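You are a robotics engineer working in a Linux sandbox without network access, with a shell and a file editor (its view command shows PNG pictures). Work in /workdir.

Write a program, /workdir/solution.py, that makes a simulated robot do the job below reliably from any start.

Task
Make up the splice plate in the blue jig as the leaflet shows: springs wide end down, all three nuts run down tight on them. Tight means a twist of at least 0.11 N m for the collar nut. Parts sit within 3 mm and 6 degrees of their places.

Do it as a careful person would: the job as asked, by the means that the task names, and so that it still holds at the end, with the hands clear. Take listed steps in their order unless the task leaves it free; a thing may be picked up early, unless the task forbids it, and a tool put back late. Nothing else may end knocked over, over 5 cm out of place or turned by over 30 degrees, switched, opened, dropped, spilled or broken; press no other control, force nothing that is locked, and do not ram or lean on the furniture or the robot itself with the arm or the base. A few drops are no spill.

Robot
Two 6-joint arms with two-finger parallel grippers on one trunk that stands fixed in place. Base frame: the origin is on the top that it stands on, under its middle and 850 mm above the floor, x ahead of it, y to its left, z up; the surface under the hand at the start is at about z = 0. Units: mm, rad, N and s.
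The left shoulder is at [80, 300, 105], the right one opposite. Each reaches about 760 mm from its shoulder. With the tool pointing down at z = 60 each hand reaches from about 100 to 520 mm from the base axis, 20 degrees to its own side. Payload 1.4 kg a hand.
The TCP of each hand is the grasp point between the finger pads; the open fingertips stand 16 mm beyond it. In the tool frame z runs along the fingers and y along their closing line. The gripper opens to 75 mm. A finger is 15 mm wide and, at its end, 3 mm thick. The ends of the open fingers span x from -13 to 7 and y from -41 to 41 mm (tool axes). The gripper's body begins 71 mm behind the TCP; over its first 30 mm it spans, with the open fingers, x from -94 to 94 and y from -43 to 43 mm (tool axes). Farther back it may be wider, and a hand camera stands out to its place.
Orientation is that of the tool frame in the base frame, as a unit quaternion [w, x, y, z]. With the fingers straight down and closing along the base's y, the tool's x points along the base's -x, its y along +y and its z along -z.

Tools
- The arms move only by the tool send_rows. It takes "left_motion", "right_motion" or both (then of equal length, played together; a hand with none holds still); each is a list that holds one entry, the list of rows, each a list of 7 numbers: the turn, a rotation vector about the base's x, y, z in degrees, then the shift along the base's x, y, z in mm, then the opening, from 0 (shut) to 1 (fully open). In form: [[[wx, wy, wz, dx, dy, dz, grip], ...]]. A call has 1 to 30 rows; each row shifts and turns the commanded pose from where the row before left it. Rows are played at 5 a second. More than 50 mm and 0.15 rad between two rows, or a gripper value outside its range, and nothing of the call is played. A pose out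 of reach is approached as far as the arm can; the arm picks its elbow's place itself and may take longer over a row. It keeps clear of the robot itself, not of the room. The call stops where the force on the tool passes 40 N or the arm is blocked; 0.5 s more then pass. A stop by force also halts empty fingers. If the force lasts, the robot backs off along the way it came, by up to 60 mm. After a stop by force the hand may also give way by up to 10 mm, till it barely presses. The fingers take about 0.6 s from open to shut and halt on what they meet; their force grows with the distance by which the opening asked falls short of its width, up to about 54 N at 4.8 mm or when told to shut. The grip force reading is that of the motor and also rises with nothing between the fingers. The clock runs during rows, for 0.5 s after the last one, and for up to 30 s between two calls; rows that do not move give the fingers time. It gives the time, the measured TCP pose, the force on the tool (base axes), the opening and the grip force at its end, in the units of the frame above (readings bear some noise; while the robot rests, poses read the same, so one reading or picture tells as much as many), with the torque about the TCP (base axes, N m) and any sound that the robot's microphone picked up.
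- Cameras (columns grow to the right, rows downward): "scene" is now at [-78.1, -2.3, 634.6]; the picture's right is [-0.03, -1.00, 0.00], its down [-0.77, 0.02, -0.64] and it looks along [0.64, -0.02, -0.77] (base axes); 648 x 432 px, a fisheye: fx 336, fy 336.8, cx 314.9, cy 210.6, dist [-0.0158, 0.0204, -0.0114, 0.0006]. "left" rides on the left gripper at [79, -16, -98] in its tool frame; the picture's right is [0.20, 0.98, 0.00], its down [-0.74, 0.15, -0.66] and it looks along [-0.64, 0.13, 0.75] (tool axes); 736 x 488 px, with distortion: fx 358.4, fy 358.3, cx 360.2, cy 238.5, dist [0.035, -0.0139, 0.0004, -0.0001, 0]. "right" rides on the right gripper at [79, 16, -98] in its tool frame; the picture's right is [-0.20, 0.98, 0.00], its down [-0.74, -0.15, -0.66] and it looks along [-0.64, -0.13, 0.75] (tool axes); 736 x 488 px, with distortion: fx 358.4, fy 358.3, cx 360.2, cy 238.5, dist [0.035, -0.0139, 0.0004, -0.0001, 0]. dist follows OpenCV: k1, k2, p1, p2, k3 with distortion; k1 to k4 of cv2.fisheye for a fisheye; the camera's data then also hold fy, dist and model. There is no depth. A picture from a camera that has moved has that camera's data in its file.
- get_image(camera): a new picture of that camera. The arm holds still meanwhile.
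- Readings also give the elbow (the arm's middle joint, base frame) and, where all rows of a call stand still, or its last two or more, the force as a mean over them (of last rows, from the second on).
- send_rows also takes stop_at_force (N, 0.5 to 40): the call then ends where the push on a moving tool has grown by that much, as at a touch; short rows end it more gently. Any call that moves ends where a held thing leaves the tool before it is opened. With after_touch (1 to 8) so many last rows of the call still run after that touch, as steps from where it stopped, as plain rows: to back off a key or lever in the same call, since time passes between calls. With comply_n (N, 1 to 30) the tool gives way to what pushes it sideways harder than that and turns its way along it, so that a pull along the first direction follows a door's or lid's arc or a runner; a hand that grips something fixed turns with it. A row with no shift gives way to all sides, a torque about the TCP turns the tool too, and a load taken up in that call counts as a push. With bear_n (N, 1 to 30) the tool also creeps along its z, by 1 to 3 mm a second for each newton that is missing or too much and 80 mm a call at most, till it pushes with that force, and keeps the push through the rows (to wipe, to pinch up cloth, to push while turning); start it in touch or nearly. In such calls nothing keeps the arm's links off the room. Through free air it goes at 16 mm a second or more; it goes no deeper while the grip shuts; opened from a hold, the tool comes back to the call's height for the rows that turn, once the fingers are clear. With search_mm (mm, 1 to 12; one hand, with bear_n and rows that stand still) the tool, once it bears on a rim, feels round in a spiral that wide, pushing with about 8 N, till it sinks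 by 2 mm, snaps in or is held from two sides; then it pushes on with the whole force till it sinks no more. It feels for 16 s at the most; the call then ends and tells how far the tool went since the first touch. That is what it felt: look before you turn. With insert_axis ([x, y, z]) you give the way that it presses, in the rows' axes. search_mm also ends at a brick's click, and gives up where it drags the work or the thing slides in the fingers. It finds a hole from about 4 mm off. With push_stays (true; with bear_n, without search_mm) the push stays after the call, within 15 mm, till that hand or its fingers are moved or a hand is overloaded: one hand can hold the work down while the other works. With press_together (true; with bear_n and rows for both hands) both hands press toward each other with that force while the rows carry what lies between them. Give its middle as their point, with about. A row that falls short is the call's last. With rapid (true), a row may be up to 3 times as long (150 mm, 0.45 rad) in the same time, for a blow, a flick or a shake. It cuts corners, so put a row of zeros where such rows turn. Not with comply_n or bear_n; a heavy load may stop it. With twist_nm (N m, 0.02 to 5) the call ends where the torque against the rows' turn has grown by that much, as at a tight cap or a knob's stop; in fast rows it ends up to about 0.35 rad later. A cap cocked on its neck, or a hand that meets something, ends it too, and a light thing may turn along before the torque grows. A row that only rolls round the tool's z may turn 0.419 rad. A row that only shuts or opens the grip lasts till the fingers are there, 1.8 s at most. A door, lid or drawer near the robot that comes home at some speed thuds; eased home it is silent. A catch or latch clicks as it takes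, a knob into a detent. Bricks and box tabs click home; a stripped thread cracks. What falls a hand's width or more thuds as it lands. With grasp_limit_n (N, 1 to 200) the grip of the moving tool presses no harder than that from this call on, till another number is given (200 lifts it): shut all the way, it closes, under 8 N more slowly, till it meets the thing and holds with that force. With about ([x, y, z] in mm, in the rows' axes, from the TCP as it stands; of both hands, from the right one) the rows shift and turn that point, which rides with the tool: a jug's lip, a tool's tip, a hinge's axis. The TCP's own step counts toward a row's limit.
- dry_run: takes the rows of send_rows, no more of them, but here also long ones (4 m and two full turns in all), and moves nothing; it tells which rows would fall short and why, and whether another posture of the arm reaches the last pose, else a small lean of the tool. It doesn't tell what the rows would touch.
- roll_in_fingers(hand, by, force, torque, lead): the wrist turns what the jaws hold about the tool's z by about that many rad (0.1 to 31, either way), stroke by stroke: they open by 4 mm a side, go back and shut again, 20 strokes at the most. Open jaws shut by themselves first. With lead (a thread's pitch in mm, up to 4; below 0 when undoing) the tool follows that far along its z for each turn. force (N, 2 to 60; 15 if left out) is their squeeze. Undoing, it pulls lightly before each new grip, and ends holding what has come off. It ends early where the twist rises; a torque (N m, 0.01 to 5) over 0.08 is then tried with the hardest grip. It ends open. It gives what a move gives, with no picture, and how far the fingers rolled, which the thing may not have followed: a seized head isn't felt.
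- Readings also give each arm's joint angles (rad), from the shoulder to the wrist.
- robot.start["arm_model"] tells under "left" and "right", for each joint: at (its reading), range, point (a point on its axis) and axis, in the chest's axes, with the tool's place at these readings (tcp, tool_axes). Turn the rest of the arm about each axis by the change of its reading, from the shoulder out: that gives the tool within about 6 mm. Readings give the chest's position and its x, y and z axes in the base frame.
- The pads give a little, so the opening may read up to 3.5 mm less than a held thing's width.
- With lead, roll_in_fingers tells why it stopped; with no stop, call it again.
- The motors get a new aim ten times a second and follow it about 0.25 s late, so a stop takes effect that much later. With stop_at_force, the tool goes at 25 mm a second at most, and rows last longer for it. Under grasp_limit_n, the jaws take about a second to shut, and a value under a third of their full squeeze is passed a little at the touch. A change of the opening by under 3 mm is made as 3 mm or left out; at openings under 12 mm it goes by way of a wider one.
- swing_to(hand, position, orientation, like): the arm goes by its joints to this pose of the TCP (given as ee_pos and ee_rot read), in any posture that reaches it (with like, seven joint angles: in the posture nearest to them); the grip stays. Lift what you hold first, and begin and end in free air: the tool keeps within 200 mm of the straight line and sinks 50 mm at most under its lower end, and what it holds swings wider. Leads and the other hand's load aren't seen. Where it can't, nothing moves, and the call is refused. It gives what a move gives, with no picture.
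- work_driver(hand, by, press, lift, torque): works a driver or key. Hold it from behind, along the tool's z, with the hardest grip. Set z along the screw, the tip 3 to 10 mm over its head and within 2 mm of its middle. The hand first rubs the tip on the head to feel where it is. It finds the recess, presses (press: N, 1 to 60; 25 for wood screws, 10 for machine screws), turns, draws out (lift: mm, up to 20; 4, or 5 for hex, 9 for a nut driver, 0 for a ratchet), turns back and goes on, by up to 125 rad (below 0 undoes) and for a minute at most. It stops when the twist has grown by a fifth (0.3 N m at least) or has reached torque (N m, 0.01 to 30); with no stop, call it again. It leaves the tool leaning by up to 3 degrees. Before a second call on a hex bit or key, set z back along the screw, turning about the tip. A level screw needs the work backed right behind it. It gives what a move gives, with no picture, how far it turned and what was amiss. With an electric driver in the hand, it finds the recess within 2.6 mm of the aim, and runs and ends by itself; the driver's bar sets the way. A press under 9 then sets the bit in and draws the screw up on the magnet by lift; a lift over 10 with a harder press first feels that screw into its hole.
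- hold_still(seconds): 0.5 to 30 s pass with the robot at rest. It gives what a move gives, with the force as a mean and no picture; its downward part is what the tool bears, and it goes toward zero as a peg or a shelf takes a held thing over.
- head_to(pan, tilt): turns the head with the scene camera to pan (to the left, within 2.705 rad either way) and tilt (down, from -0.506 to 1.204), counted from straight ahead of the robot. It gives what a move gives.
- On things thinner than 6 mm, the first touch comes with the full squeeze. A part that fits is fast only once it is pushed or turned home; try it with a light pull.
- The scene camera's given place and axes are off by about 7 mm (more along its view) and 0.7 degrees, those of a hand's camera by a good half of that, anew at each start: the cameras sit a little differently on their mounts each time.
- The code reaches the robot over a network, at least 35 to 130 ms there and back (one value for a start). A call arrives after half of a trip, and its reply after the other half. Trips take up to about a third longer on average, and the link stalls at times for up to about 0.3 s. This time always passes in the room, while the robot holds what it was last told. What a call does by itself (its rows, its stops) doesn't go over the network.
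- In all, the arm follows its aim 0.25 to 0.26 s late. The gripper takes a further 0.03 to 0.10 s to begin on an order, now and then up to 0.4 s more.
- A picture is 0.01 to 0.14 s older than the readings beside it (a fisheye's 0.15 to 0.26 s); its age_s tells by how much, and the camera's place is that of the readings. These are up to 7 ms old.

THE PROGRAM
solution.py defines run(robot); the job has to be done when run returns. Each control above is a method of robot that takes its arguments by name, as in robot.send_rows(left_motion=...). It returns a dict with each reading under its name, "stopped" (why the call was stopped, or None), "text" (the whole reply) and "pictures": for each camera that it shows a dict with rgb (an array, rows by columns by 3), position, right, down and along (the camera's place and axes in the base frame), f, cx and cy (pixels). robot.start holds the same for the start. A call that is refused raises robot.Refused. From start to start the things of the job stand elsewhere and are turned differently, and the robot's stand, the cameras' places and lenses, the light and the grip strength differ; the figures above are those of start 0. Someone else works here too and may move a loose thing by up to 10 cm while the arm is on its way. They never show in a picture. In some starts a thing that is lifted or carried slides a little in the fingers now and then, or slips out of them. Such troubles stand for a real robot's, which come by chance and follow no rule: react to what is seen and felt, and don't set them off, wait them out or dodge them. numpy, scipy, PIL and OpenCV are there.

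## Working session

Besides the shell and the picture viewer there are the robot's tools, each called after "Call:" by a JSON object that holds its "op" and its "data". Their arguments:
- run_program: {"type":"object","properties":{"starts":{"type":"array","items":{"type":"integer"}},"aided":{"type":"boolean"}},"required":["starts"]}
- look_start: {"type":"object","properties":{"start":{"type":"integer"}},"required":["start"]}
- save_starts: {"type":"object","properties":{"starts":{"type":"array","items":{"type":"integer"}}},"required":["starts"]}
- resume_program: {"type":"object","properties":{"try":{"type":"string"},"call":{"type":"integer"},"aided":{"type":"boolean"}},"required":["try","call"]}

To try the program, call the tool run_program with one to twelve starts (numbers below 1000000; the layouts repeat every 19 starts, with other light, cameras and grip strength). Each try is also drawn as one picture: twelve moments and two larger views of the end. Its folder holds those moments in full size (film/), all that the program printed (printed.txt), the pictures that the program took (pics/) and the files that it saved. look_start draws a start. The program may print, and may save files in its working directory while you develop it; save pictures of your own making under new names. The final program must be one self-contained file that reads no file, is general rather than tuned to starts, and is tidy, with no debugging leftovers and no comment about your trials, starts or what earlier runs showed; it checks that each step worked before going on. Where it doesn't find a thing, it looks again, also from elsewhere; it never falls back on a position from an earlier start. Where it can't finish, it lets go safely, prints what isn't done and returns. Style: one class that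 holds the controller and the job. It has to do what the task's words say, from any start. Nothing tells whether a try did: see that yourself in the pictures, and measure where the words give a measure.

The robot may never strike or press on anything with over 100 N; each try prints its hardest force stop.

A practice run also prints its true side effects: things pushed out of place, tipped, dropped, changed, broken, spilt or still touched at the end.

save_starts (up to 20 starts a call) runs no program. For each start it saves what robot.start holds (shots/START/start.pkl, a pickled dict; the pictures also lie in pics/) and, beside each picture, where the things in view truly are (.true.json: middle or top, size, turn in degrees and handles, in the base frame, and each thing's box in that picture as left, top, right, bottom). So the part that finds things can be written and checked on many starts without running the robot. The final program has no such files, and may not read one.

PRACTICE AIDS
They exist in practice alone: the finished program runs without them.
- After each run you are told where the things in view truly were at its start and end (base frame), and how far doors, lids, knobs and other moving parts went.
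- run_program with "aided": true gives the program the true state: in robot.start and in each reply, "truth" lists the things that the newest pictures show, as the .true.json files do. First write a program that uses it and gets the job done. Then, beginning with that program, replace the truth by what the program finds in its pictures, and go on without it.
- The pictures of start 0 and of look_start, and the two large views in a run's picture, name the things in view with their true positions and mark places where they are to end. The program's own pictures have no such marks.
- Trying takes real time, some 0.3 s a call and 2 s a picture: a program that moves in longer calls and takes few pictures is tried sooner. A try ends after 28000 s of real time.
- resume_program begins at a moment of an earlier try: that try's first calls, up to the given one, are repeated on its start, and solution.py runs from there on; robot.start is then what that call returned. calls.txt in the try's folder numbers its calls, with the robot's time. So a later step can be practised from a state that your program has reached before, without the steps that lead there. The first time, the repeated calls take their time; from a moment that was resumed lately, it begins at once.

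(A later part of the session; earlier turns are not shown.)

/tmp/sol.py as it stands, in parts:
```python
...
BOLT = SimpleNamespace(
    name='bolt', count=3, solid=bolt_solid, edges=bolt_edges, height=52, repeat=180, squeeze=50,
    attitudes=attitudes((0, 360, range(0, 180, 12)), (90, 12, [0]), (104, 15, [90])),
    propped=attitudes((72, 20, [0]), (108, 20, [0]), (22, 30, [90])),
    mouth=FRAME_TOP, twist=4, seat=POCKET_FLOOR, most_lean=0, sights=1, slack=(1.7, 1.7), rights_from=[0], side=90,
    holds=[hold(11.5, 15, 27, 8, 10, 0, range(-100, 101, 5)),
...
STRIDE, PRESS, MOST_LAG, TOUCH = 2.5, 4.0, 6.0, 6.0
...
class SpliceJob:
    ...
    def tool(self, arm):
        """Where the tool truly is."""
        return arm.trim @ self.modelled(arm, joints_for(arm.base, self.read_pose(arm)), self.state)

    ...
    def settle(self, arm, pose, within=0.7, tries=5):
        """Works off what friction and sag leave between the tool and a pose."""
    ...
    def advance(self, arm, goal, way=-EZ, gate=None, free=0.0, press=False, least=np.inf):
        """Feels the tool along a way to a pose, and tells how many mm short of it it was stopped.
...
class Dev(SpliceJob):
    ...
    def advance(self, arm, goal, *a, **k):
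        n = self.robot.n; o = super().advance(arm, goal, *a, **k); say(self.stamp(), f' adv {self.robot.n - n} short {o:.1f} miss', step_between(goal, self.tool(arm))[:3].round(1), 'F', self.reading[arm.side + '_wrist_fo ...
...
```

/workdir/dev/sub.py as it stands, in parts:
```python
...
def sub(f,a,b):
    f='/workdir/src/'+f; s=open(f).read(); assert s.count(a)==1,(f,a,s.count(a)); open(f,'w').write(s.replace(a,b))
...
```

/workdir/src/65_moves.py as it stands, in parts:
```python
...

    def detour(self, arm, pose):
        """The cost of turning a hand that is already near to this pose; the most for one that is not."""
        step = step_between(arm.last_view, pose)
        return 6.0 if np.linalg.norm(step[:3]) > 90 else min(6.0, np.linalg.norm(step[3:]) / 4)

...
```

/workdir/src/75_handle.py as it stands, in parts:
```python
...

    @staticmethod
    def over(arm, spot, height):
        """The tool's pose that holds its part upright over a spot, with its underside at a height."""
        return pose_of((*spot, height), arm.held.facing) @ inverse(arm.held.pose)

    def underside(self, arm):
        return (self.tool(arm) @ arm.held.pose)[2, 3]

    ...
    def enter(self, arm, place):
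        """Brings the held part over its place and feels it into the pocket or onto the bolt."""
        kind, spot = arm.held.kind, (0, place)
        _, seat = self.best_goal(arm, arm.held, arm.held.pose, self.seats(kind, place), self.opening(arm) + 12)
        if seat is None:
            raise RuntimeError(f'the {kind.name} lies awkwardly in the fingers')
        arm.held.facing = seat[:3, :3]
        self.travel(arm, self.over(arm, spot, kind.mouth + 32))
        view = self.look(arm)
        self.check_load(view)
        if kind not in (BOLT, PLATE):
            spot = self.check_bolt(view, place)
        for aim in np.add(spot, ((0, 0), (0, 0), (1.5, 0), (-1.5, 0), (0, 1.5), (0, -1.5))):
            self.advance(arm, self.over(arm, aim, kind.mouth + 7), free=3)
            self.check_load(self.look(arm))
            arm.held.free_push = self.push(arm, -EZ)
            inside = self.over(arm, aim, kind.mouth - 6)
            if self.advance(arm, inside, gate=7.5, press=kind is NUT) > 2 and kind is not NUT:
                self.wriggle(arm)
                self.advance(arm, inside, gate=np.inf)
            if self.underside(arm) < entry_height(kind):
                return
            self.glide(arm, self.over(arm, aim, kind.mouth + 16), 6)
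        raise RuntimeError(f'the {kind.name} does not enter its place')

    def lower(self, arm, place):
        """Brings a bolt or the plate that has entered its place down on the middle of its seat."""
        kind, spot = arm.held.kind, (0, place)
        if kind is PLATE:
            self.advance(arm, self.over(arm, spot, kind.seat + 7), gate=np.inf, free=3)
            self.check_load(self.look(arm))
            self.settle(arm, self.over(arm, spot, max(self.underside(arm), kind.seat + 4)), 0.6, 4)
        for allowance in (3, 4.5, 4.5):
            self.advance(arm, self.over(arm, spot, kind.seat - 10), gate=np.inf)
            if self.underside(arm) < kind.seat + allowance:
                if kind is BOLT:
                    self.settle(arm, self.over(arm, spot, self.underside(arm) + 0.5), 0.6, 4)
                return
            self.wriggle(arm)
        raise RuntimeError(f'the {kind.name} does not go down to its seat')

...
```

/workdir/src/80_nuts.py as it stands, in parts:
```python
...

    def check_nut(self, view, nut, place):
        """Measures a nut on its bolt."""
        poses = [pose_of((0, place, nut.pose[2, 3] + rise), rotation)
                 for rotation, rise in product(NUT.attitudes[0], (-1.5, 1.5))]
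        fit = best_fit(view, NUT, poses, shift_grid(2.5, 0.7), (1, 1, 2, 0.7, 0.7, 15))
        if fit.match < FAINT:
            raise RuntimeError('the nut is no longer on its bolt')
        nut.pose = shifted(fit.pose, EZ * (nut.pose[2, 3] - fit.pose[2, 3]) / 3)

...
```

```bash
cd /workdir/dev; export OMP_NUM_THREADS=1 OPENBLAS_NUM_THREADS=1; python - <<'E'
from sub import *
sub('75_handle.py', """                self.advance(arm, inside, gate=np.inf)
""", """                self.advance(arm, inside, gate=np.inf, least=arm.held.free_push)
""")
sub('75_handle.py', """            self.advance(arm, self.over(arm, spot, kind.seat - 10), gate=np.inf)
            if self.underside(arm) < kind.seat + allowance:
                if kind is BOLT:
                    self.settle(arm, self.over(arm, spot, self.underside(arm) + 0.5), 0.6, 4)
                return
""", """            self.advance(arm, self.over(arm, spot, kind.seat - 10), gate=np.inf, least=arm.held.free_push + TOUCH)
            aside, _, height = (self.tool(arm) @ arm.held.pose)[:3, 3]
            if abs(aside) > 3.5:
                break
            if height < kind.seat + allowance:
                if kind is BOLT:
                    self.settle(arm, self.over(arm, spot, height + 0.5), 0.6, 4)
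                return
""")
sub('65_moves.py', "    def detour(self, arm, pose):", "    @staticmethod\n    def detour(arm, pose):")
sub('80_nuts.py', "    def check_nut(self, view, nut, place):", "    @staticmethod\n    def check_nut(view, nut, place):")
E
cd ..; dev/build.sh; cd dev; python names.py; python fake.py 2>&1 | tail -2 | cut -c1-200; sed -n 130,250p ../src/30_vision.py; cat ../src/35_recognise.py
```

```text
2131 solution.py
undefined set()
unused {'_eye', '_', '__init__', '_view'}
self.? set()
attrs never read {None}
long []
washer -100.0 (0, -3) left lean 0 line [-0.26  0.97] [   0.  -100.    60.8] 55 -> the washer has not stayed at its place 16
washer -100.0 (-2, 2) left lean 0 line [-0.26  0.97] [   0.  -100.    60.8] 55 -> the washer has not stayed at its place 16
    merit = (np.minimum(peak, 3 * least) * ((peak > before) & (peak >= after) & (peak > least))
             * np.exp(-0.5 * (offsets[1:-1] / (0.7 * reach)) ** 2))
    rows = np.flatnonzero(merit.max(1) > 0)
    best = merit[rows].argmax(1)
    a, b, c = before[rows, best], peak[rows, best], after[rows, best]
    distance = offsets[best + 1] + 0.5 * (offsets[1] - offsets[0]) * (a - c) / (a - 2 * b + c)
    return points[rows], distance, gradient[rows]


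def solve_step(found, origin, stiffness, offset, scale):
    """The robust step about origin that brings points onto their edges, and its information.

    The prior has this stiffness (inverse covariance) and lies at minus offset.
    """
    points, distance, gradient = (np.concatenate(column) for column in zip(*found))
    jacobian = np.c_[gradient, np.radians(np.cross(points - origin, gradient))]
    step = np.zeros(6)
    for _ in range(5):
        weight = EDGE_WEIGHT / max(scale, 1) ** 2 / (1 + ((distance - jacobian @ step) / scale) ** 2) ** 2
        information = jacobian.T * weight @ jacobian
        step = np.linalg.solve(information + stiffness, jacobian.T * weight @ distance - stiffness @ offset)
    return step, information


def fit_pose(views, edges_of, pose, prior, stiffness, reaches=(4, 3, 2, 2)):
    """Refines a pose so that edges_of(view, pose) lies on the pictures' edges."""
    for reach in reaches:
        found = [find_edges(view, edges_of(view, pose), reach) for view in views]
        step, _ = solve_step(found, pose[:3, 3], stiffness, step_between(prior, pose), reach / 2.5)
        pose = nudged(pose, step)
    return pose


def spread(*sigmas, axes=np.eye(3)):
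    """The stiffness of a prior with these standard deviations of shift and turn along the axes."""
    frame = np.kron(np.eye(2), axes)
    return frame @ np.diag(1 / np.square(sigmas)) @ frame.T


def best_shifts(view, edges, shifts, grain, count=1):
    """The shifts of a set of edges that match the picture best, each with its match."""
    shown, pixels, normals = trace(view, edges)
    if len(shown) < max(8, 0.3 * len(edges)):
        return []
    middle = shown[:, :3].mean(0)
    flow = np.stack([project(view, shown[:, :3] + axis) - pixels for axis in np.eye(3)])
    far = project(view, middle + shifts) - project(view, middle)
    near = shifts @ (project(view, middle + np.eye(3)) - project(view, middle))
    moved = pixels + np.tensordot(shifts, flow, 1) + (far - near)[:, None]
    match = grain_match(grain, moved, normals).mean(1)
    best = []
    for _ in range(count):
        index = match.argmax()
        best.append((match[index], shifts[index]))
        match[np.linalg.norm(shifts - shifts[index], axis=1) < 3] = -1
    return best


def shift_grid(radius, step, axes=(EX, EY)):
    line = np.arange(-radius, radius + 1e-6, step) if radius else np.zeros(1)
    grid = np.stack(np.meshgrid(*[line] * len(axes)), -1).reshape(-1, len(axes))
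    return grid[np.linalg.norm(grid, axis=1) <= radius + step / 2] @ np.array(axes)


def part_edges(view, kind, pose, screen=None):
    """The edges of a part at this pose that the view's camera can see."""
    eye = apply(inverse(pose), view.pose[:3, 3])
    edges = kind.edges(eye)
    if kind is not SPRING:
        edges = unhidden(edges, eye, kind.solid, 45)
    edges = placed(pose, edges)
    return edges if screen is None else unhidden(edges, view.pose[:3, 3], screen, 70)


def mean_over(image, region):
    return cv2.filter2D(image, -1, region / region.sum())


def plan_search(view, shades, corners, height, yaws, match_of):
    """The best match and the pose of a flat pattern in maps of a picture, laid out as seen from above."""
    cell = 3.0
    xs, ys = (np.arange(low, high, cell) for low, high in zip(*corners))
    pixels = project(view, np.stack(np.meshgrid(xs, ys, [height], indexing='ij'), -1)[:, :, 0])
    maps, line = [sample(shade, pixels) for shade in shades], np.arange(-55, 56) * cell
    patch = np.stack(np.meshgrid(line, line, [0], indexing='ij'), -1)[:, :, 0]
    best = (0.0, np.eye(4))
    for yaw in yaws:
        match = match_of(patch @ turn(EZ, yaw), *maps)
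        row, column = np.unravel_index(match.argmax(), match.shape)
        if match[row, column] > best[0]:
            best = (match[row, column], pose_of((xs[row], ys[column], 0), turn(EZ, yaw)))
    return best


def jig_in(view):
    """How well a picture from afar shows the jig (1 at best), and its frame within the robot's."""
    def match_of(points, blue, green):
        outside = box(points, 36, 135, -99, 99)
        frames = np.min([box(points, 20, 30, -99, 99, y=y) for y in POCKETS], 0) < 0
        ring = (outside > 3) & (outside < 18)
        return ((mean_over(blue, (outside < 0) & ~frames) - mean_over(blue, ring) - mean_over(blue, frames) / 2)
                * np.sqrt(np.clip(mean_over(green, ring), 0, 1)))

    return plan_search(view, (blueness(view), greenness(view)), ((0, -900), (800, 900)), JIG_TOP - 4,
                       range(-45, 46, 3), match_of)


def plate_in(view, height):
    """How well a picture shows a long steel slab at this height, and its pose."""
    def match_of(points, steel):
        outside = box(points, 125, 24, -99, 99)
        return mean_over(steel, outside < 0) - mean_over(steel, (outside > 3) & (outside < 15))

    match, pose = plan_search(view, [steeliness(view)], ((-200, -560), (290, 560)), height + PLATE.height,
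                              range(0, 180, 3), match_of)
    return match, shifted(pose, EZ * height)


def busy_spots(view):
    """Points about the board where the picture has strong edges in all directions, the busiest first."""
    strong = np.clip((np.linalg.norm(view.grain, axis=2) - 0.45) / 0.3, 0, 1) * view.clear
    grain = view.grain * strong[..., None]
    busy = (cv2.GaussianBlur(np.linalg.norm(grain, axis=2), (0, 0), 11)
            - np.linalg.norm(cv2.GaussianBlur(grain, (0, 0), 11), axis=2))
    peaks = np.argwhere((busy > 0.1) & (busy == cv2.dilate(busy, np.ones((31, 31)))))
    spots = [back_project(view, peak[::-1], 20.0) for peak in sorted(peaks, key=lambda peak: -busy[tuple(peak)])]
    eye = view.pose[:3, 3]
    return [spot for spot in spots if np.linalg.norm(spot - eye) < 350 and about_board(spot) < 0
            and spot[0] < BOARD_X[1] and leaflet_solid(np.linspace(spot, eye, 20)).min() > 0]


def well_seen(view, points):
    """Which of these points a picture shows from near by and with room round them."""
    eye = view.pose[:3, 3]
    framed = np.all([in_sight(view, project(view, points + shift)) for shift in [*shift_grid(25, 25), EZ * 45]], 0)
    unscreened = leaflet_solid(np.linspace(points, eye, 20)).min(0) > 0
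    return framed & unscreened & (np.linalg.norm(points - eye, axis=1) < 300)


def hull_mask(view, things):
    """The part of a picture that these things take up."""
    mask = np.zeros_like(view.clear)
    for thing in things:
        cv2.fillConvexPoly(mask, cv2.convexHull(project(view, points_on(thing)).round().astype(np.int32)), 1)
    return mask


def hushed(view, edges, things):
    """A view in which these known edges and things count for nothing."""
    edges, _, normals = trace(view, edges)
    ends = [project(view, edges[:, :3] + along * edges[:, 3:]).round().astype(int).tolist() for along in (-2, 2)]
    explained = cv2.dilate(hull_mask(view, things), np.ones((7, 7), np.uint8)).astype(np.float32)
    sectors = np.round(np.arctan2(normals[:, 1], normals[:, 0]) * 8 / np.pi) % 8
    for sector in np.unique(sectors):
        band = np.zeros_like(view.clear)
        for index in np.flatnonzero(sectors == sector):
            cv2.line(band, ends[0][index], ends[1][index], 1, 6)
        alike = unit(view.grain) @ [np.cos(sector * np.pi / 4), np.sin(sector * np.pi / 4)]
        explained = np.maximum(explained, band * np.clip((alike - 0.4) / 0.4, 0, 1))
    grain = (view.grain * (1 - explained[..., None])).astype(np.float32)
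    return SimpleNamespace(**{**vars(view), 'grain': grain, 'soft_grain': cv2.GaussianBlur(grain, (0, 0), 1.0)})


def resting(view, kind, rotation, spot, height):
    """The pose of a part that lies at this height, with its middle where the camera sees the spot."""
    pose = pose_of((0, 0, 0), rotation)
    pose[2, 3] = height - lowest(kind, pose)
    centre, ray = middle(kind, pose), spot - view.pose[:3, 3]
    return shifted(pose, spot + ray * (centre[2] - spot[2]) / ray[2] - centre)


def refined(view, kind, pose, sigmas, screen=None, axes=np.eye(3)):
    """A part fitted to the picture from a near pose, with how well it matches (1 at best)."""
    centre = pose_of(EZ * kind.height / 2)

    def edges_of(_view, centred):
        return part_edges(view, kind, centred @ inverse(centre), screen)

    prior, stiffness = pose @ centre, spread(*sigmas, axes=axes)
    pose = fit_pose([view], edges_of, prior, prior, stiffness)
    match = np.mean(support(view, edges_of(view, pose)))
    # A picture tells the distance only by the size, which blur falsifies: lean on the prior for it.
    ray = pose[:3, 3] - view.pose[:3, 3]
    pull = stiffness[:3, :3] @ ray
    pose = shifted(pose, ray * (pull @ (prior - pose)[:3, 3]) / (pull @ ray + 1 / SIZE_DOUBT ** 2))
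    return SimpleNamespace(kind=kind, pose=pose @ inverse(centre), match=match, eye=view.pose[:3, 3], failures=0)


def matches(view, kind, poses, shifts, screen=None):
    """Each pose at the one of these shifts that suits the picture best, the best first."""
    found = [(match, shifted(pose, shift)) for pose in poses
             for match, shift in best_shifts(view, part_edges(view, kind, pose, screen), shifts, view.soft_grain)]
    return [pose for _, pose in sorted(found, key=lambda item: -item[0])]


def best_of(things):
    return max(things, key=lambda thing: thing.match, default=NOTHING)


def merged(sights):
    """The best of several sights of a part, moved to where they agree; each tells little along its line of sight."""
    best = best_of(sights)
    good = [sight for sight in sights if sight.match > max(FAINT, best.match - 0.2)]
    if good:
        rays = [unit((sight.pose[:3, 3] - sight.eye)[:2]) for sight in good]
        weights = [np.eye(2) - 0.92 * np.outer(ray, ray) for ray in rays]
        best.pose[:2, 3] = np.linalg.solve(sum(weights), sum(w @ sight.pose[:2, 3] for w, sight in zip(weights, good)))
    return best


def best_fit(view, kind, poses, shifts, sigmas, screen=None, axes=np.eye(3)):
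    """The best fit of a part near one of these poses, shifted by one of these shifts."""
    return best_of(refined(view, kind, pose, sigmas, screen, axes)
                   for pose in matches(view, kind, poses, shifts, screen)[:3])


def shown_share(view, thing, screen):
    """How much of a thing's outline is in the picture, and hidden neither by the hand nor by a screen."""
    shown = trace(view, part_edges(view, thing.kind, thing.pose, screen))[0]
    return len(shown) / len(part_edges(view, thing.kind, thing.pose))


def is_bare_board(view, thing):
    """Whether the picture shows mostly the green board where a thing should be."""
    return cv2.mean(greenness(view), hull_mask(view, [thing]))[0] > 0.62


def can_rest(kind, pose, height, ground):
    """Whether the ground has this height under a part, and leaves room for it."""
    foot = np.r_[middle(kind, pose)[:2], height - 1]
    around = foot + shift_grid(9, 3)
    surface = (ground(around) < 0) & (ground(around + EZ * 3) > 0)
    return (surface.any() and (ground(foot + shift_grid(6, 6)) < 0).any()
            and ground(apply(pose, skin(kind.edges))).min() > -6.5)


def fits_on(view, kind, roughs, heights, ground, weight):
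    """A part fitted from rough poses, set on each of the heights where it can rest; its match is weighted."""
    for rough, height in product(roughs, heights):
        pose = resting(view, kind, rough[:3, :3], middle(kind, rough), height)
        if can_rest(kind, pose, height, ground):
            tilt = 0.5 if lean_of(pose) % 180 == 0 else 8 if weight == PROPPED else 3
            thing = refined(view, kind, pose, (3, 3, tilt / 4 + 0.7, tilt, tilt, 15))
            thing.pose = resting(view, kind, thing.pose[:3, :3], middle(kind, thing.pose), height)
            thing.match, thing.weight, thing.rough, thing.height = thing.match * weight, weight, rough, height
            points = points_on(thing)
            propped = ground(points[points[:, 2] > height + 6]).min(initial=99) < 5.5
            if ground(points).min() > -6.5 and (propped or weight != PROPPED):
                yield thing


def polished(view, thing, ground):
    """A fitted part after a finer search round it."""
    kind, owns = thing.kind, (0, 90, 180, 270) if thing.kind is SPRING else (0, 30) if thing.kind is NUT else [0]
    poses = [resting(view, kind, turn(EZ, yaw) @ thing.rough[:3, :3] @ turn(EZ, own), middle(kind, thing.pose),
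                     thing.height) for yaw, own in product((-30, -15, -6, 0, 6, 15, 30), owns)]
    roughs = matches(view, kind, poses, shift_grid(6, 0.8))[:3]
    return best_of([thing, *fits_on(view, kind, roughs, [thing.height], ground, thing.weight)])


def recognise(view, spot, kinds, ground, reach=20):
    """The part of one of these kinds that lies at a spot in the picture, in whatever way."""
    around = spot * [1, 1, 0] + shift_grid(36, 9)
    uneven = any(np.ptp(np.sign(ground(around + EZ * (height + 2)))) for height in GROUND_HEIGHTS)
    families = ([(kind, kind.attitudes[0], 1.0) for kind in kinds]
                + [(kind, family, FALLEN) for kind in kinds for family in kind.attitudes[1:]]
                + [(kind, family, PROPPED) for kind in kinds for family in kind.propped if uneven])
    found = []
    for kind, rotations, weight in families:
        if weight == 1 or best_of(found).match < 0.72:
            poses = [resting(view, kind, rotation, spot, BOARD_TOP) for rotation in rotations]
            roughs = matches(view, kind, poses, shift_grid(reach + kind.height / 2.5, 1.5))[:2]
            found.append(best_of(fits_on(view, kind, roughs, GROUND_HEIGHTS, ground, weight)))
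    least = max(0.2, best_of(found).match - 0.2)
    found = sorted((thing for thing in found if thing.match > least), key=lambda thing: -thing.match)[:5]
    found = [polished(view, thing, ground) for thing in found if not is_bare_board(view, thing)]
    # Of fits that match about as well, the one that accounts for more of the picture's edges is right.
    strong = np.clip((np.linalg.norm(view.grain, axis=2) - 0.45) / 0.3, 0, 1) * view.clear
    covered = [strong[hull_mask(view, [thing]) > 0].sum() + 1 for thing in found]
    merits = [thing.match + 0.3 * cover / max(covered) for thing, cover in zip(found, covered)]
    return found[np.argmax(merits)] if found else NOTHING


def find_plate(view):
    """The plate where it lies level in a picture."""
    found = []
    for height in (BATTEN_TOP, STRIP_TOP, BOARD_TOP, FRAME_TOP):
        match, pose = plate_in(view, height)
        if match > 0.35:
            poses = [nudged(pose, np.r_[0, 0, 0, 0, 0, yaw]) for yaw in (-3, 0, 3)]
            plate = best_fit(view, PLATE, poses, shift_grid(13, 1), (3, 3, 1, 0.7, 0.7, 15))
            if plate.kind and abs(fixtures_solid(apply(plate.pose, PLATE_UNDERSIDE)).min()) < 3:
                found.append(plate)
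    return best_of(found)
```

```bash
cd /workdir; cp -r src dev/src_019; cp solution.py dev/solution_019.py; tail -5 solution.py
```

```text
            print('The splice plate is made up and its three nuts are tight.')


def run(robot):
    SpliceJob(robot).work()
```

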